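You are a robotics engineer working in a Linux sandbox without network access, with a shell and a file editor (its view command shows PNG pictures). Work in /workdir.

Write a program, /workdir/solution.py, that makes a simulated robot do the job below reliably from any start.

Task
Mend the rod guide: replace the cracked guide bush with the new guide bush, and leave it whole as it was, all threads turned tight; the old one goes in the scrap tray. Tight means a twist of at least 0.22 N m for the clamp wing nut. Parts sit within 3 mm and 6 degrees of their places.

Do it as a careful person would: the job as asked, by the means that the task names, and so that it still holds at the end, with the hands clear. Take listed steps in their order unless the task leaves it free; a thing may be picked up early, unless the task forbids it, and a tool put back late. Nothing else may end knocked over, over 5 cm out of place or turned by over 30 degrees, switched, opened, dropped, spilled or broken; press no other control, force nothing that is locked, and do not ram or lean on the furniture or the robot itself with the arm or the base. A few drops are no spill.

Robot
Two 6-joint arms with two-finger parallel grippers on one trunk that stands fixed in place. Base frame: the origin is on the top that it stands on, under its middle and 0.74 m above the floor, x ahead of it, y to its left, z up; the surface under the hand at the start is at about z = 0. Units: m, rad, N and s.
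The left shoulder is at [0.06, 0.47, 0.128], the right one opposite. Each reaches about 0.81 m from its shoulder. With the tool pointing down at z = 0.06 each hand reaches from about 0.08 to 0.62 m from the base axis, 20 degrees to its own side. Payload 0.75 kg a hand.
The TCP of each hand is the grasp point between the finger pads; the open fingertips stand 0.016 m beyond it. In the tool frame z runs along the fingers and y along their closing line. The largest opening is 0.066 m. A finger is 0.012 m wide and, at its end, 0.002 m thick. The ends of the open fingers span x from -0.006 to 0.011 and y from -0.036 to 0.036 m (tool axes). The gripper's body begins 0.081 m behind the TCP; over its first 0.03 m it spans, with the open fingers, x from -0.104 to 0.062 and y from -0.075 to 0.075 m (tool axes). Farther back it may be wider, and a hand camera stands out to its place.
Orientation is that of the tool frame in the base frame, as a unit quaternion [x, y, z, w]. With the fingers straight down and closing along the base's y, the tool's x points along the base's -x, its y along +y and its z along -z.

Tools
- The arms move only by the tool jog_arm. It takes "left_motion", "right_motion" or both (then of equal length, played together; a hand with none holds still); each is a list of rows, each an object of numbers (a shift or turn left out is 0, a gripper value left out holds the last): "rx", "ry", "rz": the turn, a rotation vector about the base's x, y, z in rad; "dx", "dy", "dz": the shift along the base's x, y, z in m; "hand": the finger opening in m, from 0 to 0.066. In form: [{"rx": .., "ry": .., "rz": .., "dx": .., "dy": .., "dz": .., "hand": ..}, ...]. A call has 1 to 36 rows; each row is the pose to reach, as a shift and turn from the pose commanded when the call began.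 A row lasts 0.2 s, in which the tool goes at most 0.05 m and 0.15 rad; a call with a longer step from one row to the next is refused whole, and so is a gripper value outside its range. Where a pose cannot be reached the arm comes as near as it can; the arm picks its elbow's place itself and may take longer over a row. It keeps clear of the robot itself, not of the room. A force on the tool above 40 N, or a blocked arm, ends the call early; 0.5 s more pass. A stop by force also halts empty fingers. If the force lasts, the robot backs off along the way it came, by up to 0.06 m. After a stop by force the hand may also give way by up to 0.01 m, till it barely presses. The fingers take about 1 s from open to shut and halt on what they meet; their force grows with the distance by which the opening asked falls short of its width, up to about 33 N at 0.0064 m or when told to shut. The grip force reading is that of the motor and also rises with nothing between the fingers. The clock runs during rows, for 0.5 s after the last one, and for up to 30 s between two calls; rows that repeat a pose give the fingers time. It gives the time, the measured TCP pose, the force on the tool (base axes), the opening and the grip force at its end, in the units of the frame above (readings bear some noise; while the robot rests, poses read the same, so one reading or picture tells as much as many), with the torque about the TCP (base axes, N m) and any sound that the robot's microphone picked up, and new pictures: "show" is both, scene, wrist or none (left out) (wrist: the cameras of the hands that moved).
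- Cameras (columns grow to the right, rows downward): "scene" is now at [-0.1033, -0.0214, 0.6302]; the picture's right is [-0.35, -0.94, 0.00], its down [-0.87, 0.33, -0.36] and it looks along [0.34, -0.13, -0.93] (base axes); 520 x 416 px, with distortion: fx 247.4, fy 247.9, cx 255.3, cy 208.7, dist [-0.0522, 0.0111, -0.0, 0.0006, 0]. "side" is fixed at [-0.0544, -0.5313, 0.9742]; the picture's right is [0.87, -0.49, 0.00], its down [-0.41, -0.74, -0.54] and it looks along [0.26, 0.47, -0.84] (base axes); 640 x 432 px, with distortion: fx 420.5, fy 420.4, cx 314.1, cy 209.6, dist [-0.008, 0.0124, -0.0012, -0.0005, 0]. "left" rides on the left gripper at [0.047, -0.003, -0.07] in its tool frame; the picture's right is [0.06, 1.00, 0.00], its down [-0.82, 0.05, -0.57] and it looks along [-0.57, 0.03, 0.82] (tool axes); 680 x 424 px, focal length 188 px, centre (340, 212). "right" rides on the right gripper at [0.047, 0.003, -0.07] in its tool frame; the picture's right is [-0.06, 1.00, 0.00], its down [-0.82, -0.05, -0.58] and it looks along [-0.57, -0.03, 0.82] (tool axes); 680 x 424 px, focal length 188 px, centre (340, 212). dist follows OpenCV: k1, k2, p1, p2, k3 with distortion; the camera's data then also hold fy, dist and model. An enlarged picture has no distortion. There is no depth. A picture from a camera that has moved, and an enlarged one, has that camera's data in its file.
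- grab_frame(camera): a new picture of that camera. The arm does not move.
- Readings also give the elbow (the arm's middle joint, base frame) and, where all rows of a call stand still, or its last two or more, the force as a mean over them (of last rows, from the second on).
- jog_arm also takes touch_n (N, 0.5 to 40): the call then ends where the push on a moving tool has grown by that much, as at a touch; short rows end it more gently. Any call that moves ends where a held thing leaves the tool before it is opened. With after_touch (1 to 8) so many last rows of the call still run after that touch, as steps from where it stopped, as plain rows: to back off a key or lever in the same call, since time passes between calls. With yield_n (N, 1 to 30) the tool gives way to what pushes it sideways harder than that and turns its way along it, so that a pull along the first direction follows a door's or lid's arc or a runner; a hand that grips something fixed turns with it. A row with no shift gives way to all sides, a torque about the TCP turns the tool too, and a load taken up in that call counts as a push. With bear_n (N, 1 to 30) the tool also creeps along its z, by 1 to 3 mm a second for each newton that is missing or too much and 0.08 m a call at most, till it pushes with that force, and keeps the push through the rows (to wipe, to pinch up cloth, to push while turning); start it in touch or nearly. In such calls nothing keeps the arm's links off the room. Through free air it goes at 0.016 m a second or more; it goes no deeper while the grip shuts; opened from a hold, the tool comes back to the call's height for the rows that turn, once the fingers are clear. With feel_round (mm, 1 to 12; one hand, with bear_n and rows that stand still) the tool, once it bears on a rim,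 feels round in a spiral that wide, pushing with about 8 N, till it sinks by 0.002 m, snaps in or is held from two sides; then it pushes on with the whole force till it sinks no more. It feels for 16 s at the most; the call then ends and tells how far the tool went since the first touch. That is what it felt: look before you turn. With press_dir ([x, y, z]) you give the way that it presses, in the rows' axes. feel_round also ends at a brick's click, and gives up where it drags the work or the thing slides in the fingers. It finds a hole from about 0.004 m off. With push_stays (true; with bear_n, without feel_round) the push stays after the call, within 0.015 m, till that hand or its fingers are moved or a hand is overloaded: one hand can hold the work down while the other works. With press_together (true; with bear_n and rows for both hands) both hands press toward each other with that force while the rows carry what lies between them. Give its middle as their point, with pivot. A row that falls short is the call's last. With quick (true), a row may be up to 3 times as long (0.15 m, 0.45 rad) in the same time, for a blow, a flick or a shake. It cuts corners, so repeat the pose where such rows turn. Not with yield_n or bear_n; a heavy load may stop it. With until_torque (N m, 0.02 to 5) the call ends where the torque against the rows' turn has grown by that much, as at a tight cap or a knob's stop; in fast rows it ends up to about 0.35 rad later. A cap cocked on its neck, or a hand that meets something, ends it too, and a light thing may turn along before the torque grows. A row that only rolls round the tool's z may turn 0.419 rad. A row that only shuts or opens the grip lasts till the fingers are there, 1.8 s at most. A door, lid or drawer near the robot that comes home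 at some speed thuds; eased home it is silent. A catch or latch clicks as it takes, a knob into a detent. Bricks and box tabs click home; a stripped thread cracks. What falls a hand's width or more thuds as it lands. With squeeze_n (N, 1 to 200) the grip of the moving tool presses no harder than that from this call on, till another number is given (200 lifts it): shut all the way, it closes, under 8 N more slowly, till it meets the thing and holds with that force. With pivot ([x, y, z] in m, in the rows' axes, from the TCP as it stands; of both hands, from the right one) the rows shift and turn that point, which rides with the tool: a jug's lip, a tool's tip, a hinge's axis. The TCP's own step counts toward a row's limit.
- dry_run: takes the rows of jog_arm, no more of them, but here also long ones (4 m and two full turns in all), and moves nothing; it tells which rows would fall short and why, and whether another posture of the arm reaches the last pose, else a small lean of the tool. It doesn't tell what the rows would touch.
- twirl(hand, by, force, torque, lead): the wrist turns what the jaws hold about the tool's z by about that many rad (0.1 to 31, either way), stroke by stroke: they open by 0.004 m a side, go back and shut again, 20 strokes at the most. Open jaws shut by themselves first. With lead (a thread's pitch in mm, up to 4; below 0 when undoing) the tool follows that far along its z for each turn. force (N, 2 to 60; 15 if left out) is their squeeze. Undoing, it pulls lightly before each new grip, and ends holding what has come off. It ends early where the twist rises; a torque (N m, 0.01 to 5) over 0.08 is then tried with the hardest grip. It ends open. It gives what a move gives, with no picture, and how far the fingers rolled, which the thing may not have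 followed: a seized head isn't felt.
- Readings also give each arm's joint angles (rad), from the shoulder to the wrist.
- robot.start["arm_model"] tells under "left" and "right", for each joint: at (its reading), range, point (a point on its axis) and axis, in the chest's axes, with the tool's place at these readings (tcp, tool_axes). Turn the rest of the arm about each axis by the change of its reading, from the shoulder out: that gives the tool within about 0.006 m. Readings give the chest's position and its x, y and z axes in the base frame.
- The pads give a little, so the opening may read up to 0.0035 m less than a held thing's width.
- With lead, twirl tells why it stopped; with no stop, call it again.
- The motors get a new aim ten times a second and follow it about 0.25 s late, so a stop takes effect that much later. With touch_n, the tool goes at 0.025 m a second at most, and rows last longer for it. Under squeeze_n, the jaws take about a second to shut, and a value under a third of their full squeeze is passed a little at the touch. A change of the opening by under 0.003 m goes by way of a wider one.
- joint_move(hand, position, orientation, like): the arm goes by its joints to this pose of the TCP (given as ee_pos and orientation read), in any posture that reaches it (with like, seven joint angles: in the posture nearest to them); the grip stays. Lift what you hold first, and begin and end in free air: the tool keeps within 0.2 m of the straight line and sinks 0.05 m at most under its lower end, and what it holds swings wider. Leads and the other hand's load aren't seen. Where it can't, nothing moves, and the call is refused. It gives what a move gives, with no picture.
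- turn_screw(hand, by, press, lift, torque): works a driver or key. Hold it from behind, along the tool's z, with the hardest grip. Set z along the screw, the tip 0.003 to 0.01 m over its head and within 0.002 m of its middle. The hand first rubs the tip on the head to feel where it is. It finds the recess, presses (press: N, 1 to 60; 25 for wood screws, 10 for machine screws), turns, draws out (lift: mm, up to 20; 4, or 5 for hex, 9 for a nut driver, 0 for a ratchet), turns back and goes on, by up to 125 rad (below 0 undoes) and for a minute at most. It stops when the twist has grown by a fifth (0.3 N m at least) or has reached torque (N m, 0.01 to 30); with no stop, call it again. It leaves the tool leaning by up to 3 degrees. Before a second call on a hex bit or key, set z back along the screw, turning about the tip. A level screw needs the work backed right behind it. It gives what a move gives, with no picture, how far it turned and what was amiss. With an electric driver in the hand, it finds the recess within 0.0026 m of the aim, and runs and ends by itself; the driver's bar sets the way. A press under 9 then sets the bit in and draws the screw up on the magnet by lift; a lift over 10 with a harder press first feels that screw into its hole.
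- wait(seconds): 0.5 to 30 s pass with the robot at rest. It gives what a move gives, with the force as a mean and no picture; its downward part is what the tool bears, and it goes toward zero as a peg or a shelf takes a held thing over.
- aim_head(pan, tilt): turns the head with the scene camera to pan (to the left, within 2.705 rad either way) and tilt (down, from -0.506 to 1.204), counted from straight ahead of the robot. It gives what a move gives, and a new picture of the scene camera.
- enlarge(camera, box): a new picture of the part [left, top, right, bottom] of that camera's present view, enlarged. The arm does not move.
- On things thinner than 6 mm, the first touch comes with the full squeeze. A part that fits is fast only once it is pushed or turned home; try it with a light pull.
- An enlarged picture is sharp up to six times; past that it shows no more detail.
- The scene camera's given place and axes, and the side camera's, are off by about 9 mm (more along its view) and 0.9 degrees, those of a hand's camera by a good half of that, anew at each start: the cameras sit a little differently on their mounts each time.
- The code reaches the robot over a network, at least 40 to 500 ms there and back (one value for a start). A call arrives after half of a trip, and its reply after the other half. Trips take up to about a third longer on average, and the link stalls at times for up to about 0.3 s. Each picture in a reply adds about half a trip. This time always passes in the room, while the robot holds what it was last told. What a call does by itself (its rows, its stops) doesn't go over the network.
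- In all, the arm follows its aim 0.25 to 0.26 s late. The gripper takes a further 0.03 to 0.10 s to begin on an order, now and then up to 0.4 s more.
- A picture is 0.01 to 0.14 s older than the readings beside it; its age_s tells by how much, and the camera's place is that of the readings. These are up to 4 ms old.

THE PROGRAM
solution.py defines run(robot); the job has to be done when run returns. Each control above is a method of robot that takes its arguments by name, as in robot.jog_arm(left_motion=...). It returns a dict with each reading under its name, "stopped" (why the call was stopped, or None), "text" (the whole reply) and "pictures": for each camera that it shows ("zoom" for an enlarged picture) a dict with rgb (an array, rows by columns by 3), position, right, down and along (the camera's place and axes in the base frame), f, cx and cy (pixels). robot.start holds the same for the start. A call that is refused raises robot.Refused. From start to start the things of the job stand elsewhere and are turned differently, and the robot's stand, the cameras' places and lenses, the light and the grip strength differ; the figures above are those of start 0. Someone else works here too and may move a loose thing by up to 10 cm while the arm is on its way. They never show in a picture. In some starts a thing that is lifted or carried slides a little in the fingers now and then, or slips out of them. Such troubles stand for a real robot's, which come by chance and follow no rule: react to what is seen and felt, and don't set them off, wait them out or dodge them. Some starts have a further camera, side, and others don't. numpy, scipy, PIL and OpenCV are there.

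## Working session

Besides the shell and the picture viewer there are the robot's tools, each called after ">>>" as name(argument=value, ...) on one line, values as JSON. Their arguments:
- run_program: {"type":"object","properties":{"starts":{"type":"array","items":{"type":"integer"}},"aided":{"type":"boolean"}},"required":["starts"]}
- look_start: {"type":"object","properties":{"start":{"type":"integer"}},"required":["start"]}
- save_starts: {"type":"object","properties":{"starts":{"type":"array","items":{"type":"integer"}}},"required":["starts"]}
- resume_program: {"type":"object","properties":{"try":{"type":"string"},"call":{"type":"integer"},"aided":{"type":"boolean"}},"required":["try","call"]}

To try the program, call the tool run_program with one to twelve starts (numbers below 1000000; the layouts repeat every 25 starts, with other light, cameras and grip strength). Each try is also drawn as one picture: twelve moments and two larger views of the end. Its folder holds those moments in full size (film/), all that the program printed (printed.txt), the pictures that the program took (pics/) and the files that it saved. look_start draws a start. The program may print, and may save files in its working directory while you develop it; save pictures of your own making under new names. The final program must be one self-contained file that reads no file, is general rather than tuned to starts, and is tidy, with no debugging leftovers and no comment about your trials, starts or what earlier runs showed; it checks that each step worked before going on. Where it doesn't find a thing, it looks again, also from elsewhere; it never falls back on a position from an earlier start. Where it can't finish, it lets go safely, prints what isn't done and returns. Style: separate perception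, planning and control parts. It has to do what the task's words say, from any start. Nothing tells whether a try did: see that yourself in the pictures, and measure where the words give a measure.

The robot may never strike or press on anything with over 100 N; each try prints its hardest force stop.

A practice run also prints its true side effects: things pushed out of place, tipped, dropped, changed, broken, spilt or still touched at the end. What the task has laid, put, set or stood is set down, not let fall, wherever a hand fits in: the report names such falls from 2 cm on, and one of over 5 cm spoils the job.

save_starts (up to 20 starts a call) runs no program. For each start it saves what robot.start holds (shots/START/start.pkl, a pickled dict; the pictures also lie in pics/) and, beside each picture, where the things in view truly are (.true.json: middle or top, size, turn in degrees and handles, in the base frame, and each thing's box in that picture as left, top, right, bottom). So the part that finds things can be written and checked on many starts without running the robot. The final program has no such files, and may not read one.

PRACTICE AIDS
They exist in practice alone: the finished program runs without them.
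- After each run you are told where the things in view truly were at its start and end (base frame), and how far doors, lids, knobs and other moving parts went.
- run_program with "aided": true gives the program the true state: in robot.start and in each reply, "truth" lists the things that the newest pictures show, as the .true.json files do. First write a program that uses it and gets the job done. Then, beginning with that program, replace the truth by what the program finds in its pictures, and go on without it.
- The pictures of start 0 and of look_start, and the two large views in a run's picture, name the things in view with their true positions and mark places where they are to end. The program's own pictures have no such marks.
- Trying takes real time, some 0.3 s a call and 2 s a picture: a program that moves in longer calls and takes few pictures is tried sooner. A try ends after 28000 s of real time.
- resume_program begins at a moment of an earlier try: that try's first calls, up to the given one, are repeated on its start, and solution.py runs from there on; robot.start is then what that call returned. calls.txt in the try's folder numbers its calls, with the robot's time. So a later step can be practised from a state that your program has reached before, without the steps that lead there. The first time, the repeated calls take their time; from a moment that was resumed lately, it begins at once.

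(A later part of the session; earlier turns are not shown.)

```bash
cd /workdir && cat src/f_* src/g_* src/h_*
```

```text
# ----------------------------------------------------------------------------
# Perception: what is known of the things
# ----------------------------------------------------------------------------

class Table:
    pose, up = np.eye(4), Z


class Part:
    """A thing whose pose T is kept in the frame of its holder: the table, the guide or a hand."""

    up = Z

    def __init__(self, name, kind, holder=None, T=None, seats=()):
        self.name, self.kind, self.holder, self.T, self.seats = name, kind, holder, T, seats
        self.as_built = self.lost = False
        self.grasp = None

    @property
    def pose(self):
        return self.holder.pose @ self.T

    @property
    def middle(self):
        return apply(self.pose, self.kind.middle)

    def put(self, holder, where=None):
        self.T = inv(holder.pose) @ (self.pose if where is None else where)
        self.holder, self.as_built, self.lost = holder, False, False
        x = self.T[:3, 0]
        if self.kind.round_about_x and abs(x[2]) < 0.9:
            z = unit(holder.up - x * (x @ holder.up))
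            self.T[:3, :3] = np.column_stack([x, np.cross(z, x), z])


class Bench:
    """The things of the job, and measuring them in pictures."""

    SURE, GOOD, FAIR = 0.8, 0.7, 0.58

    def __init__(self):
        self.guide = guide = Part("rod guide", BASE)
        self.tray = Part("scrap tray", TRAY)
        self.new_bush = Part("new bush", BUSH, seats=[SADDLE])
        self.rod = Part("rod", ROD, guide, pose(Z * ROD_HEIGHT))
        self.clamp = Part("clamp", CLAMP, guide, pose(SADDLE), [SADDLE])
        self.old_bush = Part("cracked bush", OLD_BUSH, guide, pose(SADDLE), [SADDLE])
        self.nuts = [Part("wing nut", NUT, guide, pose(stud + Z * CLAMP_TOP), [stud + Z * CLAMP_TOP]) for stud in STUDS]
        self.parts = [guide, self.tray, self.new_bush, self.rod, self.clamp, self.old_bush, *self.nuts]
        self.rod.as_built = self.clamp.as_built = self.old_bush.as_built = True

    def others(self, *left_out):
        """All that is known but the parts named, as one body in the room's frame."""
        known = [part for part in self.parts if self.guide.holder and part.holder and not part.lost]
        return Body(*[Placed(part.kind.body, part.pose) for part in known if part not in left_out])

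    def whole_guide(self):
        """The guide with the parts that have not been moved, and everything else."""
        built = [p for p in self.parts if p.as_built]
        return Body(BASE.body, *[Placed(p.kind.body, p.T) for p in built]), self.others(self.guide, *built)

    def over_guide(self, point, margin):
        return (np.abs(apply(inv(self.guide.pose), point)[:2]) < mm(100, 65) + margin).all()

    def sight(self, hand, view, insist):
        """Fits the guide in a hand's view, and so corrects both its pose and the hand's. Tells if it was found."""
        G, (body, others) = self.guide.pose, self.whole_guide()
        fit = refine(view, body, G, spread_of(4, 4, 1.2, 1.2), others, spacing=4.0)
        if insist and (fit.share < self.GOOD or hand.bearings.seen_at is None):
            trials = [pose(Z * z) @ G @ flat_pose(0, 0, 0, yaw * DEG)
                      for z in mm(-20, -10, 0, 10, 20) for yaw in range(-9, 10, 3)]
            wide = best_fit(view, body, BASE.middle, trials, 0.05, spread_of(10, 10, 3.5, 3.5), others)
            fit = max(fit, wide, key=lambda f: f.share)
        note("sight", round(fit.share, 2), fit.count, mmdeg(difference(G, fit.T)), pic=(view, body, fit, others))
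        if fit.share < (self.FAIR if insist else self.GOOD) or fit.count < 60:
            return False
        seen = hand.mount @ inv(view.camera) @ fit.T
        self.guide.T = hand.bearings.learn(hand.arm.joints, G, seen, fit.information)
        view.camera = hand.camera
        return True

    def measure(self, view, part, spread):
        """Fits a part near its known pose, and keeps the result if it is good."""
        kind, start, others = part.kind, part.pose, self.others(part)
        fit = refine(view, kind.body, start, spread, others)
        if fit.share < self.SURE:
            trials = [start] + scattered(start, kind.middle, 1.5 * spread, 80)
            wide = best_fit(view, kind.body, kind.middle, trials, 3 * spread[0], spread, others)
            fit = wide if wide.share > fit.share + 0.04 else fit
        note("measure", part.name, round(fit.share, 2), fit.count, mmdeg(difference(start, fit.T)), pic=(view, kind.body, fit, others), keep=(self, part, spread))
        if fit.share >= self.FAIR:
            part.put(part.holder, fit.T)
        return fit.share >= self.FAIR

    def search(self, view, part, near, closer):
        """The pose of a part anywhere in a view, or None. closer(point, radius) gives a closer view."""
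        kind, best = part.kind, Fit(None)
        plan = Plan(view, 0.015)
        mask = plan.coloured(kind.colour) if kind.colour else plan.standing_out()
        taken = plan.covered(self.others(part, self.guide, self.tray)) if kind.tumbles else plan.seen & False
        places = plan.patches(mask * ~taken, min(kind.radius, 1 if kind.colour else 0.02), 8 if kind.colour else 40)
        places = [np.r_[place, 0.015] for place in sorted(places, key=lambda place: norm(place - near[:2]))]
        for place in places[:6]:
            zoom = closer(place, 0.012 + 1.45 * kind.radius)
            fit = self.fit_tumbled(zoom, part, place) if kind.tumbles else self.fit_standing(zoom, part, place)
            note("search", part.name, round(fit.share, 2), fit.count, mmdeg(difference(np.eye(4), fit.T)), pic=(zoom, kind.body, fit, self.others(part)), keep=(self, part, place))
            best = max(best, fit, key=lambda f: f.merit * (f.count >= 60))
            if best.share >= self.SURE:
                break
        return best.T if best.share >= (self.GOOD if kind.tumbles else self.FAIR) else None

    def fit_standing(self, view, part, place):
        """Fits a large thing that stands level on the table near a place, turned any way."""
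        kind = part.kind
        body, others = self.whole_guide() if part is self.guide else (kind.body, self.others(part))
        trials = [flat_pose(*place[:2], 0, yaw) for yaw in np.arange(0, kind.period, 7.5 * DEG)]
        fit = best_fit(view, body, kind.middle, trials, 0.012 + 0.45 * kind.radius, spread_of(10, 6, 0.5, 5), others)
        fit.T = flat_pose(*fit.T[:2, 3], 0, heading(fit.T[:3, 0]))
        return fit

    def fit_tumbled(self, view, part, place):
        """Fits a small part that lies near a place in any way, on the table or on something."""
        kind, rng, trials = part.kind, np.random.default_rng(0), []
        pixel, highest = view.pixels(place), CLAMP_TOP if self.over_guide(place, 0.03) else PLATE_TOP
        for k in range(600):
            tumble = turn(kind.tumbles[k % len(kind.tumbles)] * np.pi / 2)
            rotation = turn(Z * rng.uniform(0, 2 * np.pi)) @ turn(rng.normal(0, 1 if k % 5 == 0 else 0.15, 3)) @ tumble
            rest = raised(kind.resting(rotation), highest * rng.uniform() ** 2)
            trials.append(pose(view.on_level(pixel, apply(rest, kind.middle)[2]) * (1, 1, 0)) @ rest)
        spread, others = spread_of(6, 8, 10, 10), self.others(part)
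        leaders = slid_home(view, kind.body, kind.middle, trials, 0.006 + 0.5 * kind.radius)[:8]
        trials = [T for leader in leaders for T in scattered(leader, kind.middle, 0.7 * spread, 16)] + leaders
        fit = best_fit(view, kind.body, kind.middle, trials or [rest], 0.004, spread, others, 10)
        twins = [turned_about(fit.T, kind.middle, fit.T[:3, axis] * angle)
                 for axis in range(3) for angle in (-np.pi / 2, np.pi / 2, np.pi)]
        return max(fit, best_fit(view, kind.body, kind.middle, twins, 0.004, spread, others, 4), key=lambda f: f.merit)

    def found(self, part, T):
        """Takes note of a part's pose after a search, and of whether it sits on its seat in the guide."""
        if part.holder and part.kind.period == np.pi and part.pose[:3, 0] @ T[:3, 0] < 0:
            T = T @ flat_pose(0, 0, 0, np.pi)
        at = apply(inv(self.guide.pose), T[:3, 3]) if part.seats else None
        seated = any(norm((at - seat)[:2]) < 4 * MM and at[2] > seat[2] - 6 * MM for seat in part.seats)
        part.put(self.guide if seated else Table, T)

# ----------------------------------------------------------------------------
# Planning: an arm's kinematics
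# ----------------------------------------------------------------------------

class Chain:
    """The six turning joints of one arm, from the robot's own model."""

    def __init__(self, start, side):
        model = start["arm_model"][side]
        chest = pose(start["chest position"], np.array(start["chest axes"], float).T)
        self.used = [i for i, axis in enumerate(model["axis"]) if norm(axis) > 0.5]
        self.axes = unit(np.array(model["axis"])[self.used]) @ chest[:3, :3].T
        self.points = apply(chest, np.array(model["point"])[self.used])
        self.at = np.array(model["at"])[self.used]
        self.low, self.high = np.array(model["range"])[self.used].T
        axes = Rotation.from_matrix(np.array(model["tool_axes"]).T).as_matrix()
        self.tool = chest @ pose(model["tcp"], axes)
        self.shoulder = self.points[1]

    def links(self, q):
        """Tool pose, and the axis and a point of each joint."""
        T, axes, points = np.eye(4), [], []
        for axis, point, R in zip(self.axes, self.points, turn(self.axes * (q - self.at)[:, None])):
            axes.append(T[:3, :3] @ axis)
            points.append(apply(T, point))
            T = T @ pose(point - R @ point, R)
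        return T @ self.tool, np.array(axes), np.array(points)

    def forward(self, q):
        """Tool pose, and its shift and turn in the base's axes per unit of each joint."""
        T, axes, points = self.links(q)
        return T, np.vstack([np.cross(axes, T[:3, 3] - points).T, axes.T])

    def tool_pose(self, q):
        return self.links(q)[0]

    def solve(self, T, q):
        """Joints near q that give pose T, or None."""
        q = np.array(q, float)
        for _ in range(40):
            now, J = self.forward(q)
            error = np.r_[T[:3, 3] - now[:3, 3], turn_vector(T[:3, :3] @ now[:3, :3].T)]
            if norm(error) < 1e-6:
                return q
            step = np.linalg.solve(J.T @ J + 1e-7 * np.eye(6), J.T @ error)
            q += step * min(1.0, 0.3 / np.abs(step).max())
        return None



class Bearings:
    """Where the tool truly is, given the joints' readings: a Kalman filter fed by sightings of the guide.

    Its state: an offset for each joint, a shift of the arm's foot, a small rest (shift, turn) that holds
    only near the posture of the latest sighting, and the guide's slide on the table since that sighting.
    """

    REST = np.r_[[0.5 * MM] * 3, [0.15 * DEG] * 3]
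    CREEP = np.r_[0.4 * MM, 0.4 * MM, 0.2 * DEG]
    SHOVE = np.r_[0.02, 0.02, 10 * DEG]

    def __init__(self, chain):
        self.chain = chain
        self.state = np.zeros(18)
        spread = np.r_[3 * DEG, [1.8 * DEG] * 5, 0.012, 0.012, 0.004, self.REST, np.zeros(3)]
        self.covariance = np.diag(spread ** 2)
        self.seen_at = None

    def _fading(self, q):
        return 0.0 if self.seen_at is None else float(np.exp(-2 * norm((q - self.seen_at)[:5])))

    def true_pose(self, q):
        rest = self.state[9:15] * self._fading(q)
        T = self.chain.tool_pose(q + self.state[:6])
        return pose(T[:3, 3] + self.state[6:9] + rest[:3], turn(rest[3:]) @ T[:3, :3])

    def joints_for(self, T, near):
        """The readings at which the tool is truly at T, or None."""
        q = np.array(near, float)
        for _ in range(2):
            rest = self.state[9:15] * self._fading(q)
            goal = pose(T[:3, 3] - self.state[6:9] - rest[:3], turn(-rest[3:]) @ T[:3, :3])
            q = self.chain.solve(goal, q + self.state[:6])
            if q is None:
                return None
            q = q - self.state[:6]
        return q

    def _slope(self, q, guide):
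        """The guide's seeming motion, in its own axes, per unit of state."""
        motion = np.hstack([self.chain.forward(q + self.state[:6])[1], np.eye(6)[:, :3], np.eye(6)])
        shift = motion[:3] + np.cross(motion[3:].T, guide[:3, 3] - self.true_pose(q)[:3, 3]).T
        back = -guide[:3, :3].T
        return np.hstack([np.vstack([back @ shift, back @ motion[3:]]), np.eye(6)[:, [0, 1, 5]]])

    def learn(self, q, guide, seen, information):
        """Takes in the guide's pose as seen from the tool. Returns the guide's pose on the table."""
        noise = np.linalg.inv(information / 6 + np.diag(1 / np.r_[[0.01] * 3, [0.05] * 3] ** 2))
        noise += np.diag(np.r_[[0.1 * MM] * 3, [0.05 * DEG] * 3] ** 2)
        fading = self._fading(q)
        scale = np.r_[np.ones(9), [fading] * 6, np.ones(3)]
        covariance = self.covariance * np.outer(scale, scale)
        covariance += np.diag(np.r_[np.zeros(9), self.REST ** 2 * max(1 - fading ** 2, 0.2), self.CREEP ** 2])
        prior = self.state = self.state * scale
        self.seen_at = q
        for attempt in range(3):
            H = self._slope(q, guide)
            moved = guide @ flat_pose(*self.state[15:17], 0, self.state[17])
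            surprise = difference(inv(self.true_pose(q)) @ moved, seen) + H @ (self.state - prior)
            if attempt == 0 and surprise @ np.linalg.solve(H @ covariance @ H.T + noise, surprise) > 20:
                covariance[15:, 15:] += np.diag(self.SHOVE ** 2)
            gain = covariance @ H.T @ np.linalg.inv(H @ covariance @ H.T + noise)
            self.state = prior + gain @ surprise
        self.covariance = covariance - gain @ H @ covariance
        slide, self.state[15:] = self.state[15:].copy(), 0
        return guide @ flat_pose(*slide[:2], 0, slide[2])
```

```bash
cd /workdir && cat src/i_* src/k_* src/l_*
```

```text
# ----------------------------------------------------------------------------
# Planning: grasps, free places and the hand's room
# ----------------------------------------------------------------------------

def from_above(tip, yaw):
    """The tool's pose with the fingers straight down and their ends at this point."""
    return pose(np.asarray(tip) + Z * FINGER_END, pointing_down(yaw))


class Grasp:
    """A way to hold a part, given in its frame: where the fingers end, how they point, and how they close.

    A proper grasp serves to fit the part. Any other only takes it to the bare table, where the hand leans
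    over so that the finger named by rise (1, -1 or 0 for neither) comes uppermost and the part tips over.
    """

    def __init__(self, tip, approach, closing, width, rise=None, offset=3.5):
        axes = np.column_stack([np.cross(closing, approach), closing, approach])
        self.T = pose(mm(*tip), axes) @ pose(-X * offset * MM - Z * FINGER_END)
        self.width, self.opening = width * MM, (width + 15) * MM
        self.proper, self.lean = rise is None, -45 * DEG * (rise or 0)


SIGNS = (-1, 1)
NUT_FINGER_HEIGHT = 3.5 * MM
GRASPS = {
    NUT: [Grasp((0, 0, NUT_FINGER_HEIGHT / MM), -Z, s * Y, 17.7, offset=0) for s in SIGNS]
    + [Grasp((0, 2 * t, 6.4), -t * Y, s * Z, 12.8, s) for s in SIGNS for t in SIGNS]
    + [Grasp((-2 * t, 0, 6.4), -t * X, s * Y, 17.7, 1) for s in SIGNS for t in SIGNS]
    + [Grasp((0, 0, 9), Z, s * Y, 17.7, 1) for s in SIGNS]
    + [Grasp((0, 0, 13), -Z, s * X, 40.3, 0) for s in SIGNS],
    CLAMP: [Grasp((0, 24 * s, 5), -Z, s * X, 24, offset=0) for s in SIGNS]
    + [Grasp((4 * t, -20 * s * t, 8.5), -t * X, s * Z, 17, s) for s in SIGNS for t in SIGNS]
    + [Grasp((0, -20 * s, 8), Z, s * X, 24, 1) for s in SIGNS]
    + [Grasp((0, -24 * s, 5), -Z, s * X, 24, 0) for s in SIGNS],
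    BUSH: [Grasp((0, 0, 8), -Z, s * X, 35) for s in SIGNS]
    + [Grasp((10 * t, 0, 0), -t * X, closing, 34, 1) for closing in (Y, -Y, Z, -Z) for t in SIGNS]
    + [Grasp((0, 0, -4), -Z, s * Y, 26, 0) for s in SIGNS],
    ROD: [Grasp((KNOB[0] / MM, 0, -6), -Z, s * Y, 22, offset=3) for s in SIGNS],
}
GRASPS[OLD_BUSH] = GRASPS[BUSH]


class Room:
    """The bare table as the head saw it, the camera pole, and what stands tall at the table's far side."""

    HAND = mm((-104, -35, -90), (-104, 35, -90), (-35, -75, -90), (-35, 75, -90), (62, -45, -90), (62, 45, -90))
    POLE_RADIUS = 0.03
    MARGIN = 0.03

    def __init__(self, view, bench):
        self.bench = bench
        bare = cv2.morphologyEx(Plan(view).bare().astype(np.uint8), cv2.MORPH_OPEN, np.ones((7, 7), np.uint8)) > 0
        self.bare = bare & (Plan.POINTS[..., 0] > -0.02)
        low = bare | Plan.within(bench.guide.pose, mm(-100, -65), mm(100, 65))
        self.ahead = Plan.depth(np.maximum.accumulate(low[::-1], axis=0)[::-1])

    def crowding(self, T):
        """By how much the gripper's body lacks a fair distance from the pole and the tall things."""
        hull = apply(T, self.HAND)
        pole = np.linalg.norm(hull[:, :2], axis=1).min() - self.POLE_RADIUS
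        wall = (Plan.read(self.ahead, hull) + 0.3 * hull[:, 2]).min()
        return max(self.MARGIN - pole, 0) + max(self.MARGIN - wall, 0)

    def cost(self, hand, poses):
        joints = [hand.joints_for(T) for T in poses]
        if any(q is None or abs(q[5]) > 2.75 for q in joints):
            return np.inf
        return sum(10 * self.crowding(T) + 0.01 * q[5] ** 2 for T, q in zip(poses, joints))

    def easiest(self, hand, options):
        """Of several lists of tool poses, the index of the one that suits the arm best."""
        costs = [self.cost(hand, poses) for poses in options]
        if min(costs) == np.inf:
            raise Trouble(f"a place is out of the {hand.side} arm's reach")
        return int(np.argmin(costs))

    def serves(self, hand, part, places):
        """Whether a hand that holds the part properly reaches one of these poses, with something to spare."""
        spare = pose(unit((places[0][:3, 3] - hand.chain.shoulder) * (1, 1, 0)) * 0.01 + Z * 0.07)
        return any(self.cost(hand, [spare @ P @ grasp.T]) < np.inf
                   for P in places for grasp in GRASPS[part.kind] if grasp.proper)

    def best_grasp(self, hand, part, places):
        """The grasp that suits the part as it lies; a proper one has to suit one of these poses too."""
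        others, costs = self.bench.others(part), []
        for grasp in GRASPS[part.kind]:
            T = part.pose @ grasp.T
            lean = np.arccos(np.clip(-T[2, 2], -1, 1))
            cost = self.cost(hand, [T, T @ pose(-Z * 0.05)]) + 2 * lean ** 2 if lean < 56 * DEG else np.inf
            if cost < np.inf and not grasp.proper:
                cost += 1.0
            elif cost < np.inf and places:
                cost += min(self.cost(hand, [P @ grasp.T]) for P in places)
            if part.holder is Table:
                cost += 0.15 * others.hides(100 * Z, apply(T, finger_skin(grasp.opening))).sum()
            costs.append(cost)
        note("grasps", np.array(costs))
        return GRASPS[part.kind][int(np.argmin(costs))] if min(costs) < np.inf else None

    def free_place(self, part, near, hands):
        """A pose on the bare table, near a point and within these hands' reach, for the part that the first holds."""
        bench, points = self.bench, Plan.POINTS
        taken = Plan.within(bench.guide.pose, mm(-120, -85), mm(120, 85))
        taken |= Plan.within(bench.guide.pose, mm(0, -25), mm(210, 25))
        for other in bench.parts:
            if other.holder is Table and other not in (part, bench.guide):
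                taken |= np.linalg.norm(points - other.middle[:2], axis=2) < other.kind.radius
        depth = Plan.depth(self.bare & ~taken)
        cost = np.linalg.norm(points - near[:2], axis=2) + 5 * np.maximum(0.09 - self.ahead, 0)
        cost += 5 * np.maximum(0.15 - np.linalg.norm(points, axis=2), 0)
        for hand in hands:
            reach = np.linalg.norm(points - hand.chain.shoulder[:2], axis=2)
            cost += 20 * np.maximum(np.abs(reach - 0.375) - 0.16, 0)
        options = []
        for yaw in np.arange(0, 2 * np.pi, np.pi / 6):
            rest = part.kind.resting(pointing_down(yaw) @ turn(X * part.grasp.lean) @ part.grasp.T[:3, :3].T)
            ends = [s * rest[:3, 1] * max(part.kind.radius - 0.022, 0) for s in (-1, 0, 1)]
            low = [point * share for point in apply(rest @ part.grasp.T, self.HAND) if point[2] < 0.055 for share in (0.5, 1)]
            room = np.min([Plan.read(depth, points + point[:2]) for point in ends + low], axis=0)
            total = cost + 20 * np.maximum(0.036 - room, 0)
            place = pose((*points[np.unravel_index(total.argmin(), total.shape)], 0)) @ rest
            options.append((total.min() + self.cost(hands[0], [raised(place, z) @ inv(part.T) for z in (0, 0.1)]), place))
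        total, place = min(options, key=lambda option: option[0])
        if total == np.inf:
            raise Trouble(f"there is no place for the {part.name}")
        return place

    def viewpoint(self, hand, spot):
        """A pose from which the hand's camera sees a spot of the table."""
        back = (hand.chain.shoulder - spot) * (1, 1, 0)
        tip = spot * (1, 1, 0) + unit(back) * max(0.01, norm(back) - 0.52) + Z * max(0.1, spot[2] + 0.06)
        options = [[from_above(tip + away, heading(back) + k * np.pi / 4)]
                   for away in (0 * X, unit(back) * 0.06, unit(tip * (1, 1, 0)) * 0.06) for k in range(-2, 3)]
        return options[self.easiest(hand, options)][0]

    def stroke_range(self, hand, tip):
        """The half turn of the wrist's roll in which the hand is least crowded over this point."""
        q = hand.joints_for(from_above(tip, heading(hand.chain.shoulder - tip)))
        if q is None:
            raise Trouble(f"a wing nut is out of the {hand.side} arm's reach")
        rolls = np.arange(-2.5, 2.51, 0.1)
        costs = [self.crowding(hand.bearings.true_pose(np.r_[q[:5], r])) + 0.0003 * r * r for r in rolls]
        low = rolls[np.convolve(costs, np.ones(32), "valid").argmin()]
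        return low, low + np.pi


# ----------------------------------------------------------------------------
# Control: the link to the robot, and moving a soft arm exactly
# ----------------------------------------------------------------------------

class Trouble(Exception):
    """A step could not be done, perhaps because a part was not where it was thought to be."""

    def __init__(self, message, missing=None):
        super().__init__(message)
        self.missing = missing


class Link:
    """Calls the robot and keeps its latest readings."""

    def __init__(self, robot):
        self.robot, self.readings = robot, dict(robot.start)

    def call(self, name, **arguments):
        try:
            reply = getattr(self.robot, name)(**arguments)
        except self.robot.Refused as refusal:
            raise Trouble(f"the robot refused a call ({refusal})") from refusal
        self.readings.update(reply)
        return reply


class Arm:
    """One arm in terms of its motors' readings.

    Friction makes each joint trail its aim by some play, and weight makes it sag. Both are added to the
    rows, so that the joints come to rest where they are wanted. The robot does not tell its aim; a Kalman
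    filter keeps track of it, along with the play and what the sag's formula misses.
    """

    PLAY = np.array([4.0, 11.4, 7.8, 1.9, 1.9, 5.0]) * 1e-3
    BIAS = np.array([1.0, 4.0, 2.0, 0.4, 0.8, 0.5]) * 1e-3
    SCATTER = np.array([1.3, 3.0, 3.2, 1.7, 3.2, 3.0]) * 1e-3
    MOST_ROWS = 36

    def __init__(self, link, side):
        self.link, self.side = link, side
        self.chain = Chain(link.robot.start, side)
        self.play, self.bias = self.PLAY.copy(), np.zeros(6)
        self.covariance = np.diag(np.r_[np.zeros(6), self.BIAS, 0.15 * self.PLAY] ** 2)
        self._lose_aim()

    def reading(self, name):
        return self.link.readings[f"{self.side}_{name}"]

    @property
    def joints(self):
        direct = np.array(self.reading("joint angles"))[self.chain.used]
        tool = pose(self.reading("ee_pos"), Rotation.from_quat(self.reading("orientation")).as_matrix())
        derived = self.chain.solve(tool, direct)
        return direct if derived is None or np.abs(derived - direct).max() > 0.02 else (direct + derived) / 2

    def sag(self, q):
        points = self.chain.links(q)[2]
        outward = unit((points[4] - self.chain.shoulder) * (1, 1, 0))
        elbow, wrist = (points[[2, 4]] - self.chain.shoulder) @ outward
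        return self.bias + (0, -0.0555 * elbow - 0.0325 * wrist, -0.0248 * (wrist - elbow), 0, 0, 0)

    def _aim_jacobian(self):
        """An error of the aim stays fixed in the base's axes for the shift, and in the tool's for the turn."""
        T, J = self.chain.forward(self.aim)
        return np.vstack([J[:3], T[:3, :3].T @ J[3:]])

    def _lose_aim(self):
        q = self.joints
        self.aim = q + self.sag(q)
        J = self._aim_jacobian()
        self.covariance[:6], self.covariance[:, :6] = 0, 0
        self.covariance[:6, :6] = J @ np.diag((self.PLAY + 4e-3) ** 2) @ J.T

    def _learn(self, senses, travel):
        q = self.joints
        driven = (senses != 0) | (self.PLAY < 2e-3)
        self.covariance[6:12, 6:12] += np.diag(self.BIAS ** 2) * min(travel + 0.03, 1)
        to_joints = np.linalg.pinv(self._aim_jacobian(), 1e-3)
        H = np.hstack([to_joints, -np.eye(6), -np.diag(senses)])[driven]
        surprise = (q - self.aim + self.sag(q))[driven]
        spread = H @ self.covariance @ H.T + np.diag((self.SCATTER + self.PLAY * (senses == 0))[driven] ** 2)
        if surprise @ np.linalg.solve(spread, surprise) > 100:
            return
        gain = self.covariance @ H.T @ np.linalg.inv(spread)
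        change = gain @ surprise
        self.aim = self.aim + to_joints @ change[:6]
        self.bias, self.play = self.bias + change[6:12], self.play + change[12:]
        self.covariance -= gain @ H @ self.covariance
        note('   arm', senses.astype(int), np.round(surprise * 1e3, 1), np.round(self.bias * 1e3, 1), np.round(self.play * 1e3, 1))

    def follow(self, path, opening=None, hold=2, free=True, show="none", **options):
        """Plays joint positions, one a row. A joint that the path leaves where it is keeps its aim.

        The play is taken out again at the end, or the joints would creep on.
        free: the hand touches nothing, so the way the joints follow can be learned from.
        """
        before = self.joints
        aims, aim, mark = [], self.aim, before
        senses, run = np.zeros(6), np.zeros(6)
        for q in path:
            moving = np.abs(q - mark) > 5e-4
            sense = np.where(moving, np.sign(q - mark), senses)
            run = np.where(sense == senses, run, 0) + np.abs(q - mark) * moving
            senses, mark = sense, np.where(moving, q, mark)
            aim = np.where(senses != 0, q + self.sag(q) + senses * self.play, aim)
            aims.append(aim)
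        aims += [aim] * hold + [aim - senses * self.play]
        for first in range(0, len(aims), self.MOST_ROWS):
            last = first + self.MOST_ROWS >= len(aims)
            reply = self.send(aims[first:first + self.MOST_ROWS], opening, show=show if last else "none", **options)
        if free:
            self._learn(senses * (run > 4e-3), norm((path[-1] - before)[:5]))
        return reply

    def relax(self):
        """Aims at where the joints are, so that the tool stops pressing."""
        q = self.joints
        self.send([(self.aim + q + self.sag(q)) / 2, q + self.sag(q)])

    def send(self, aims, opening=None, **options):
        """Plays aims for the joints as they are."""
        origin, rows = self.chain.tool_pose(self.aim), []
        for aim in aims:
            T = self.chain.tool_pose(aim)
            step = np.r_[T[:3, 3] - origin[:3, 3], turn_vector(T[:3, :3] @ origin[:3, :3].T)]
            rows.append(dict(zip(("dx", "dy", "dz", "rx", "ry", "rz"), map(float, step))))
            if opening is not None:
                rows[-1]["hand"] = float(min(opening, FULL_OPENING))
        reply = self.link.call("jog_arm", **{f"{self.side}_motion": rows}, **options)
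        self.aim = aims[-1]
        short = "out of reach" in reply["text"]
        if short or reply["stopped"]:
            note("STOP", reply["stopped"], [t for t in reply["text"].split("\n") if ": [" not in t][-4:])
            self._lose_aim()
            raise Trouble(f"the {self.side} arm was stopped ({reply['stopped'] or 'out of reach'})")
        return reply


def eased(count):
    """Shares of a way, row by row, that start and end gently; no step is longer than 1 / count."""
    steps = np.r_[0.5, np.ones(max(count - 1, 0)), 0.5, 0.2] if count > 1 else np.array([0.75, 0.25])
    return np.cumsum(steps) / steps.sum()


class Hand:
    """One hand in terms of its true pose, as far as the sightings of the guide have told it."""

    up = -Z

    def __init__(self, link, side):
        self.link, self.side = link, side
        self.arm = Arm(link, side)
        self.chain = self.arm.chain
        self.bearings = Bearings(self.chain)
        self.mount = nominal_mount(side)
        self.lens = View(link.robot.start["pictures"][side])

    @property
    def pose(self):
        return self.bearings.true_pose(self.arm.joints)

    @property
    def opening(self):
        return float(self.arm.reading("width"))

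    def joints_for(self, goal):
        """Readings that give this true pose, with the wrist's roll within half a turn; None if there are none."""
        out = goal[:3, 3] - self.chain.shoulder
        guess = np.array([heading(out), 0.2, 1.4, 0, 1.5, 0])
        guess[5] = turn_vector(inv(self.chain.tool_pose(guess)) @ goal)[2]
        q = self.bearings.joints_for(goal, guess)
        if q is None:
            return None
        q[5] = wrap(q[5])
        return q if (q > self.chain.low + 0.02).all() and (q < self.chain.high - 0.02).all() else None

    def route(self, start, end, speed, spin=0.11):
        """Joint positions along which the tool goes straight while the wrist rolls evenly."""
        unrolled = np.r_[np.ones(5), 0]
        A, B = self.chain.tool_pose(start * unrolled), self.chain.tool_pose(end * unrolled)
        shift, twist, roll = B[:3, 3] - A[:3, 3], turn_vector(B @ inv(A)), end[5] - start[5]
        count = int(np.ceil(max(norm(shift) / speed, (norm(twist) + abs(roll)) / spin, 1)))
        q, path = start * unrolled, []
        for t in eased(count):
            q = self.chain.solve(pose(A[:3, 3] + t * shift, turn(t * twist) @ A[:3, :3]), q)
            if q is None:
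                raise Trouble("a pose is out of reach")
            path.append(q + (1 - unrolled) * (start[5] + t * roll))
        return path

    def path(self, goals, speed):
        """Joint positions that lead straight from one true pose to the next."""
        q, path = self.arm.joints, []
        for goal in goals:
            end = self.joints_for(goal)
            if end is None:
                raise Trouble("a pose is out of reach")
            path += self.route(q, end, speed)
            q = end
        return path

    def go(self, *goals, speed=0.03, **options):
        reply = self.arm.follow(self.path(goals, speed), **options)
        note("go", self.side, err(self, goals[-1]))
        return reply

    def settle(self, goal, point=Z * FINGER_END, within=0.8 * MM):
        """Corrects the pose until a point of the tool is over its place at the goal."""
        for _ in range(7):
            off = apply(self.pose, point) - apply(goal, point)
            lean = turn_vector(self.pose @ inv(goal))
            if abs(off[2]) > 1.8 * MM or norm(off[:2]) > 3.5 * MM or norm(lean[:2]) > 1.3 * DEG or abs(lean[2]) > 4 * DEG:
                self.go(goal)
            elif norm(off[:2]) > within or abs(lean[2]) > 0.7 * DEG:
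                self.trim(goal, point)
            else:
                return

    def feed(self, goal, way, beyond):
        """Goes in steps along a direction to the goal and beyond it, until something holds the tool back.

        Returns how far short of the goal the tool ends.
        """
        short = way @ (goal - self.pose)[:3, 3]
        for left in np.linspace(short, -beyond, 1 + int(np.ceil(max(short + beyond, MM) / (5.6 * MM))))[1:]:
            self.go(pose(-way * left) @ goal, speed=0.004, free=False, hold=1)
            short = way @ (goal - self.pose)[:3, 3]
            lag, push = short - left, -way @ self.arm.reading("contact_force")
            note("  fed", round(lag * 1e3, 1), round(push, 1))
            if lag > 9 * MM or push > 9 or lag > 3.5 * MM and push > 3.5:
                self.arm.relax()
                break
        note("feed", round(short * 1e3, 1), round(left * 1e3, 1), ft(self))
        return short

    def trim(self, goal, point):
        """Brings a point of the tool over its place at the goal by the wrist alone, which has little play."""
        q, T = self.arm.joints, self.pose
        J = self.chain.forward(q + self.bearings.state[:6])[1][:, 3:]
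        moves = J[:3] + np.cross(J[3:].T, T[:3, :3] @ point).T
        error = np.r_[(apply(goal, point) - apply(T, point))[:2], turn_vector(goal @ inv(T))[2]]
        step = np.linalg.solve(np.vstack([moves[:2], J[5]]), error)
        step[2] *= abs(error[2]) > 0.3 * DEG
        self.arm.follow([q + np.r_[0, 0, 0, 0.7 * step]], hold=1)
        note("trim", mmdeg(np.r_[apply(self.pose, point) - apply(goal, point), turn_vector(self.pose @ inv(goal))]))

    def grip(self, opening, **options):
        return self.arm.send([self.arm.aim] * 2, opening, **options)

    def roll(self, angle, before=None, step=0.4, **options):
        """Rolls the wrist to this reading, after setting the fingers to the opening before."""
        aim = self.arm.aim
        by = angle - aim[5]
        count = max(int(np.ceil(abs(by) / step)), 1)
        shares = np.r_[[0] * 2 * (before is not None), np.arange(1, count + 1) / count, 1]
        return self.arm.send([aim + np.r_[np.zeros(5), by * t] for t in shares], before, **options)

    def view(self, reply=None, box=None):
        """A picture of the hand's camera, with the fingers masked and the camera's true pose."""
        if box is not None:
            picture = self.link.call("enlarge", camera=self.side, box=box)["pictures"]["zoom"]
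        else:
            picture = (reply or self.link.call("grab_frame", camera=self.side))["pictures"][self.side]
        view = View(picture)
        view.camera = self.camera
        block_fingers(view, self.mount, self.opening)
        return view

    def closer(self, point, radius):
        """An enlarged view of a ball round this point."""
        return self.view(box=self.lens.frame(self.camera, point, radius))

    @property
    def camera(self):
        return self.pose @ self.mount

    def calibrate(self):
        """Finds the camera's true place on the hand from the fingers' edges."""
        shots = []
        for opening in (0.04, 0.015, FULL_OPENING):
            reply = self.arm.send([self.arm.aim] * 3, opening, show="wrist")
            shots.append((View(reply["pictures"][self.side]), self.opening))
        zoom = self.link.call("enlarge", camera=self.side, box=[int(k * n / 3) for k in (1, 2) for n in self.lens.size])
        shots.append((View(zoom["pictures"]["zoom"]), self.opening))
        mount = find_mount(self.side, shots)
        if mount is not None:
            self.mount = mount
        return mount is not None


class Head:
    """The scene camera."""

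    TILT = 1.2

    def __init__(self, link):
        self.link, self.lens = link, None

    def view(self, pan):
        self.lens = View(self.link.call("aim_head", pan=pan, tilt=self.TILT)["pictures"]["scene"])
        return self.lens

    def closer(self, point, radius):
        box = self.lens.frame(self.lens.camera, point, radius)
        return View(self.link.call("enlarge", camera="scene", box=box)["pictures"]["zoom"])
```

```bash
cd /workdir && cat src/m_*
```

```text
# ----------------------------------------------------------------------------
# Control: handling parts
# ----------------------------------------------------------------------------

class Handling:
    """Finding, picking up, carrying and placing, each checked by sight or feel."""

    CLEAR = 0.10
    HOVER = 0.035

    def __init__(self, link):
        self.left, self.right, self.head = Hand(link, "left"), Hand(link, "right"), Head(link)
        self.bench, self.room = Bench(), None

    def load(self, hand):
        return next((part for part in self.bench.parts if part.holder is hand), None)

    def lowest(self, hand, T):
        """The height of the fingers' ends or of their load, with the tool at this pose."""
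        load = self.load(hand)
        points = np.vstack([Z * FINGER_END, *([apply(load.T, load.kind.points)] if load else [])])
        return apply(T, points)[:, 2].min()

    def travel(self, hand, goal, **options):
        """Up, across and down to a pose, with the fingers and their load above everything on the table."""
        here, stops = hand.pose, []
        if norm((goal - here)[:2, 3]) > 0.012 or norm(turn_vector(goal @ inv(here))) > 0.2:
            gaps = [(T, self.CLEAR - self.lowest(hand, T)) for T in (here, goal)]
            stops = [raised(T, gap) for T, gap in gaps if gap > 3 * MM]
        return hand.go(*stops, goal, **options)

    def park(self, hand):
        inward = -np.sign(hand.chain.shoulder[1])
        goal = from_above(hand.chain.shoulder * (1, 1, 0) + (0.14, inward * 0.14, 0.19), heading((-1, -inward)))
        if norm(difference(hand.pose, goal)) > 0.03:
            self.travel(hand, goal)

    def use(self, hand):
        """Makes room for this hand, and lets it find its bearings."""
        self.park(self.left if hand is self.right else self.right)
        if hand.bearings.seen_at is None:
            self.take_bearings(hand)

    def spot(self, part):
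        """A part's pose as the head's camera finds it, from one side or another; None if it does not."""
        self.park(self.left)
        self.park(self.right)
        for pan in (0.0, 0.5, -0.5):
            view = self.head.view(pan)
            T = self.bench.search(view, part, part.middle if part.holder else mm(200, 0, 0), self.head.closer)
            if T is not None:
                return T

    def survey(self, part):
        T = self.spot(part)
        if T is None:
            raise Trouble(f"the {part.name} is not to be seen", part)
        self.bench.found(part, T)
        if part is self.bench.guide:
            self.room = Room(self.head.lens, self.bench)

    def likely_spots(self, part):
        """Where a lost part was last known, where the head sees it, and round the guide, which hides things."""
        yield part.middle
        T = self.spot(part)
        if T is not None:
            yield apply(T, part.kind.middle)
        for x, y in ((-90, -80), (-90, 80), (70, 80), (70, -80)):
            yield apply(self.bench.guide.pose, mm(x, y, 0))

    def locate(self, part):
        """Finds a lost part with the right hand's camera."""
        hand = self.right
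        self.use(hand)
        for spot in self.likely_spots(part):
            reply = self.travel(hand, self.room.viewpoint(hand, spot), opening=FULL_OPENING, show="wrist")
            T = self.bench.search(self.look(hand, reply, False), part, spot, hand.closer)
            if T is not None:
                return self.bench.found(part, T)
        raise Trouble(f"the {part.name} is not to be found", part)

    def look(self, hand, reply=None, insist=True):
        """Takes the hand's bearings from the guide. insist: the guide has to be in sight from here."""
        view = hand.view(reply)
        if not self.bench.sight(hand, view, insist) and insist:
            raise Trouble("the rod guide is not where it was")
        return view

    def take_bearings(self, hand):
        """Looks at the guide from well above it, twice over if this hand never has."""
        for height in (0.17, 0.13)[:1 + (hand.bearings.seen_at is None)]:
            middle = self.bench.guide.pose[:3, 3]
            back = (hand.chain.shoulder - middle) * (1, 1, 0)
            tip = middle + unit(back) * max(0.06, norm(back) - 0.5) + Z * height
            self.look(hand, self.travel(hand, from_above(tip, heading(back) + (0.17 - height) * 10), show="wrist"))

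    def examine(self, hand, part, spread):
        margin = 3 * spread[0] + 0.2 * part.kind.radius
        return self.bench.measure(hand.closer(part.middle, part.kind.radius + margin), part, spread)

    def find(self, hand, part, spread):
        if not self.examine(hand, part, spread):
            raise Trouble(f"the {part.name} is not where it was", part)

    def seize(self, hand, part, places):
        """Goes to a part, looks at it twice on the way down, and grips it."""
        built_in = part.holder is self.bench.guide
        spread = spread_of(1.5, 1, 1.5, 1.5) if built_in else spread_of(5, 6, 5, 5)
        for _ in range(4):
            grasp = self.room.best_grasp(hand, part, places)
            if grasp is None:
                raise Trouble(f"the {part.name} is out of the {hand.side} arm's reach")
            planned = part.pose @ grasp.T
            reply = self.travel(hand, planned @ pose(-Z * self.HOVER), opening=grasp.opening, show="wrist")
            self.look(hand, reply, built_in)
            self.find(hand, part, spread)
            change = difference(planned, part.pose @ grasp.T)
            if norm(change[:3]) < 6 * MM and norm(change[3:]) < 10 * DEG:
                break
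        else:
            raise Trouble(f"the {part.name} does not keep its place", part)
        goal = part.pose @ grasp.T
        if built_in or grasp.proper and not self.bench.over_guide(part.middle, 0.02):
            hand.go(goal, speed=0.012)
        elif hand.feed(goal, goal[:3, 2], 0.0) > 5 * MM:
            raise Trouble(f"the fingers do not get down to the {part.name}", part)
        self.look(hand, insist=built_in)
        self.find(hand, part, spread / 2)
        hand.settle(part.pose @ grasp.T, within=1 * MM)
        hand.grip(0.0)
        note("seize", part.name, grasp.proper, ft(hand))
        if abs(hand.opening + 1 * MM - grasp.width) > 2.5 * MM:
            raise Trouble(f"the {part.name} was not gripped", part)
        part.put(hand)
        part.grasp = grasp

    def draw_out(self, hand, part):
        """Lifts the held part straight off its seat."""
        height = 0.011
        if self.bench.over_guide(part.middle, 0.0):
            height = max(height, {CLAMP: STUD_TOP + 0.008, NUT: STUD_TOP + 0.008}.get(part.kind, 0.047) - self.lowest(hand, hand.pose))
        if hand.feed(raised(hand.pose, height), Z, 0.0) > 7 * MM:
            raise Trouble(f"the {part.name} does not come off")
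        self.check_hold(hand, part)

    def check_hold(self, hand, part):
        """Measures how the part sits in the fingers."""
        if hand.opening < part.grasp.width - 4.5 * MM:
            raise Trouble(f"the {part.name} slipped out of the fingers", part)
        self.examine(hand, part, spread_of(2, 2.5, 5, 4))
        note("held", part.name, mmdeg(difference(inv(part.grasp.T), part.T)), round(hand.opening * 1e3, 1))

    def fetch(self, part, places=()):
        """Gets a part into a hand that can take it to one of these poses, held properly. Returns that hand.

        On the way it may have to be found again, turned up, or handed on by way of the table.
        """
        hands = [hand for hand in (self.right, self.left) if not places or self.room.serves(hand, part, places)]
        if not hands:
            raise Trouble(f"the seat of the {part.name} is out of reach")
        for _ in range(8):
            if part.lost:
                self.locate(part)
            hand = part.holder
            if hand not in (self.left, self.right):
                takers = [hand for hand in (self.right, self.left) if self.room.best_grasp(hand, part, ())]
                hand = max(takers, key=lambda hand: hand in hands, default=self.right)
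                self.use(hand)
                self.seize(hand, part, places if hand in hands else ())
                self.draw_out(hand, part)
            if hand in hands and part.grasp.proper:
                return hand
            self.put_aside(hand, part, hands[0])
        raise Trouble(f"the {part.name} does not come to lie so that it can be taken")

    def let_go(self, hand, part, holder, insist):
        """Opens, draws back, and measures how the part has come to rest."""
        hand.grip(part.grasp.opening)
        part.put(holder)
        self.look(hand, hand.go(raised(hand.pose, self.HOVER), speed=0.012, show="wrist"), insist)
        self.find(hand, part, spread_of(2, 2, 3, 3))

    def tip_over(self, hand, part):
        """With the part standing on an edge, loosens the grip and draws it over that edge with the upper finger."""
        hand.grip(hand.opening + 6 * MM)
        here = hand.pose
        back = -unit(here[:3, 2] * (1, 1, 0))
        hand.go(*[pose(back * a + Z * b) @ here for a, b in mm((12, 2), (30, 8), (45, 35))], speed=0.004, free=False)
        part.put(Table, here @ part.T)
        part.lost = True

    def set_down(self, hand, part, place):
        """Sets the held part down on a level surface, at this pose."""
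        self.look(hand, self.travel(hand, raised(place, 0.014) @ inv(part.T), show="wrist"), False)
        self.check_hold(hand, part)
        if hand.feed(place @ inv(part.T), -Z, 0.018) > 8 * MM:
            raise Trouble(f"something is in the way of the {part.name}")
        if part.grasp.lean:
            self.tip_over(hand, part)
        else:
            self.let_go(hand, part, Table, False)

    def put_aside(self, hand, part, *takers):
        place = self.room.free_place(part, apply(self.bench.guide.pose, SADDLE), [hand, *takers])
        self.set_down(hand, part, place)

    def insert(self, hand, part, places, mouth):
        """Lowers the held part to one of these poses in the guide's frame; it enters at the height mouth above it."""
        guide = self.bench.guide
        place = places[self.room.easiest(hand, [[guide.pose @ P @ inv(part.T)] for P in places])]

        def tool(height):
            return raised(guide.pose @ place, height) @ inv(part.T)
        self.look(hand, self.travel(hand, tool(mouth + 0.016), show="wrist"))
        for _ in range(4):
            self.check_hold(hand, part)
            self.look(hand, hand.go(tool(mouth + 4 * MM), speed=0.012, show="wrist"))
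            self.check_hold(hand, part)
            hand.settle(tool(mouth + 4 * MM), part.T[:3, 3])
            if hand.feed(tool(0), -Z, 6 * MM) < 4 * MM:
                break
            self.look(hand, hand.go(tool(mouth + 0.01), speed=0.006, free=False, show="wrist"))
        else:
            raise Trouble(f"the {part.name} does not go in")
        self.let_go(hand, part, guide, True)
        note("inserted", part.name, mmdeg(difference(place, part.T)))


class Threading(Handling):
    """Turning the wing nuts by half turns of the wrist, with the fingers on the hub between the wings."""

    PITCH = 1.25 * MM
    THREAD = 7.7 * MM
    PASSING = 0.054
    TIGHT = 0.62

    def over_stud(self, hand, stud, height, roll):
        """The tool's pose on a stud's axis, with the fingers' ends at this height and the wrist at this roll."""
        tip = apply(self.bench.guide.pose, stud + Z * height)
        T = from_above(tip, heading(hand.chain.shoulder - tip))
        q = hand.joints_for(T)
        if q is None:
            raise Trouble(f"a wing nut is out of the {hand.side} arm's reach")
        return T @ pose(rotation=turn(Z * (roll - q[5])))

    def wing_roll(self, hand, nut, stud, low):
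        """The wrist's roll within half a turn above low at which the fingers pass beside the wings."""
        T = self.over_stud(hand, stud, CLAMP_TOP, 0.0)
        return low + (heading((inv(T) @ nut.pose)[:3, 0]) - low) % np.pi

    def on_hub(self, hand, nut, stud, low):
        return self.over_stud(hand, stud, nut.T[2, 3] + NUT_FINGER_HEIGHT, self.wing_roll(hand, nut, stud, low))

    def gauge(self, hand, nut, stud, reply):
        """Measures the height and turn of a nut on its stud."""
        self.look(hand, reply)
        if not self.examine(hand, nut, spread_of(0.7, 1.5, 1.5, 20)):
            raise Trouble("a wing nut is not to be seen on its stud", nut)
        note("nut at", mmdeg(difference(pose(stud), nut.T)))
        nut.T = flat_pose(*stud[:2], nut.T[2, 3], heading(nut.T[:3, 0]))

    def reach_nut(self, hand, nut, stud, low):
        above = raised(self.on_hub(hand, nut, stud, low), 0.028)
        self.gauge(hand, nut, stud, self.travel(hand, above, opening=self.PASSING, show="wrist"))
        goal = self.on_hub(hand, nut, stud, low)
        self.look(hand, hand.go(raised(goal, 0.028), goal, speed=0.012, show="wrist"))
        hand.settle(self.on_hub(hand, nut, stud, low), within=1 * MM)

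    def regrip(self, hand, nut, stud, low, look):
        reply = hand.roll(self.wing_roll(hand, nut, stud, low), self.PASSING, show="wrist" if look else "none")
        if look:
            self.gauge(hand, nut, stud, reply)
            hand.settle(self.on_hub(hand, nut, stud, low), within=1.2 * MM)

    def turn_nut(self, hand, nut, roll, shut=True):
        """Grips the hub and rolls the wrist to this reading."""
        before = hand.arm.joints[5]
        hand.roll(roll, 0.0 if shut else None)
        turned = before - hand.arm.joints[5]
        nut.T = raised(nut.T, turned * self.PITCH / (2 * np.pi)) @ pose(rotation=turn(Z * turned))
        note("turn", round(turned, 2), ft(hand))
        if abs(hand.opening - 2 * HUB_RADIUS) > 3.5 * MM:
            raise Trouble("a wing nut was not gripped", nut)

    def unscrew(self, hand, nut, stud):
        """Undoes a nut and lifts it off its stud."""
        low, _ = self.room.stroke_range(hand, nut.middle)
        self.reach_nut(hand, nut, stud, low + 0.2)
        for stroke in range(22):
            self.turn_nut(hand, nut, low)
            if nut.T[2, 3] > CLAMP_TOP + self.THREAD + 0.6 * MM:
                rest = hand.pose
                if hand.feed(raised(rest, 0.011), Z, 0.0) < 7 * MM:
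                    nut.put(hand, hand.pose @ inv(rest) @ nut.pose)
                    return self.draw_out(hand, nut, 0.011)
                hand.go(rest, free=False)
            self.regrip(hand, nut, stud, low + 0.2, stroke % 3 == 0 and nut.T[2, 3] < CLAMP_TOP + self.THREAD)
        raise Trouble("a wing nut does not come off")

    def tighten(self, hand, nut, high):
        """Turns on in small steps while the twist is watched. Tells if the nut got tight within the stroke."""
        hand.grip(0.0)
        twist = 0.0
        while hand.arm.joints[5] < high - 0.02:
            step = float(np.clip((self.TIGHT - twist) / 2.2, 0.04, 0.22))
            self.turn_nut(hand, nut, hand.arm.aim[5] + step, shut=False)
            twist = abs(hand.arm.reading("torque")[2])
            if twist >= self.TIGHT:
                return True
        return False

    def screw_down(self, hand, nut, stud):
        """Runs a nut down its stud and turns it tight."""
        low, high = self.room.stroke_range(hand, nut.middle)
        self.reach_nut(hand, nut, stud, low - 0.2)
        for stroke in range(26):
            near_seat = nut.T[2, 3] < CLAMP_TOP + 1.2 * MM
            if not near_seat:
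                self.turn_nut(hand, nut, high)
            elif self.tighten(hand, nut, high):
                break
            self.regrip(hand, nut, stud, low - 0.2, stroke % 3 == 2 or nut.T[2, 3] < CLAMP_TOP + 1.9 * MM)
        else:
            raise Trouble("a wing nut does not get tight")
        hand.roll(hand.arm.joints[5] - 0.3)
        hand.grip(self.PASSING)
        self.gauge(hand, nut, stud, hand.go(raised(hand.pose, 0.03), show="wrist"))
        if abs(nut.T[2, 3] - CLAMP_TOP) > 1.5 * MM:
            raise Trouble("a wing nut is tight before it is down")
```

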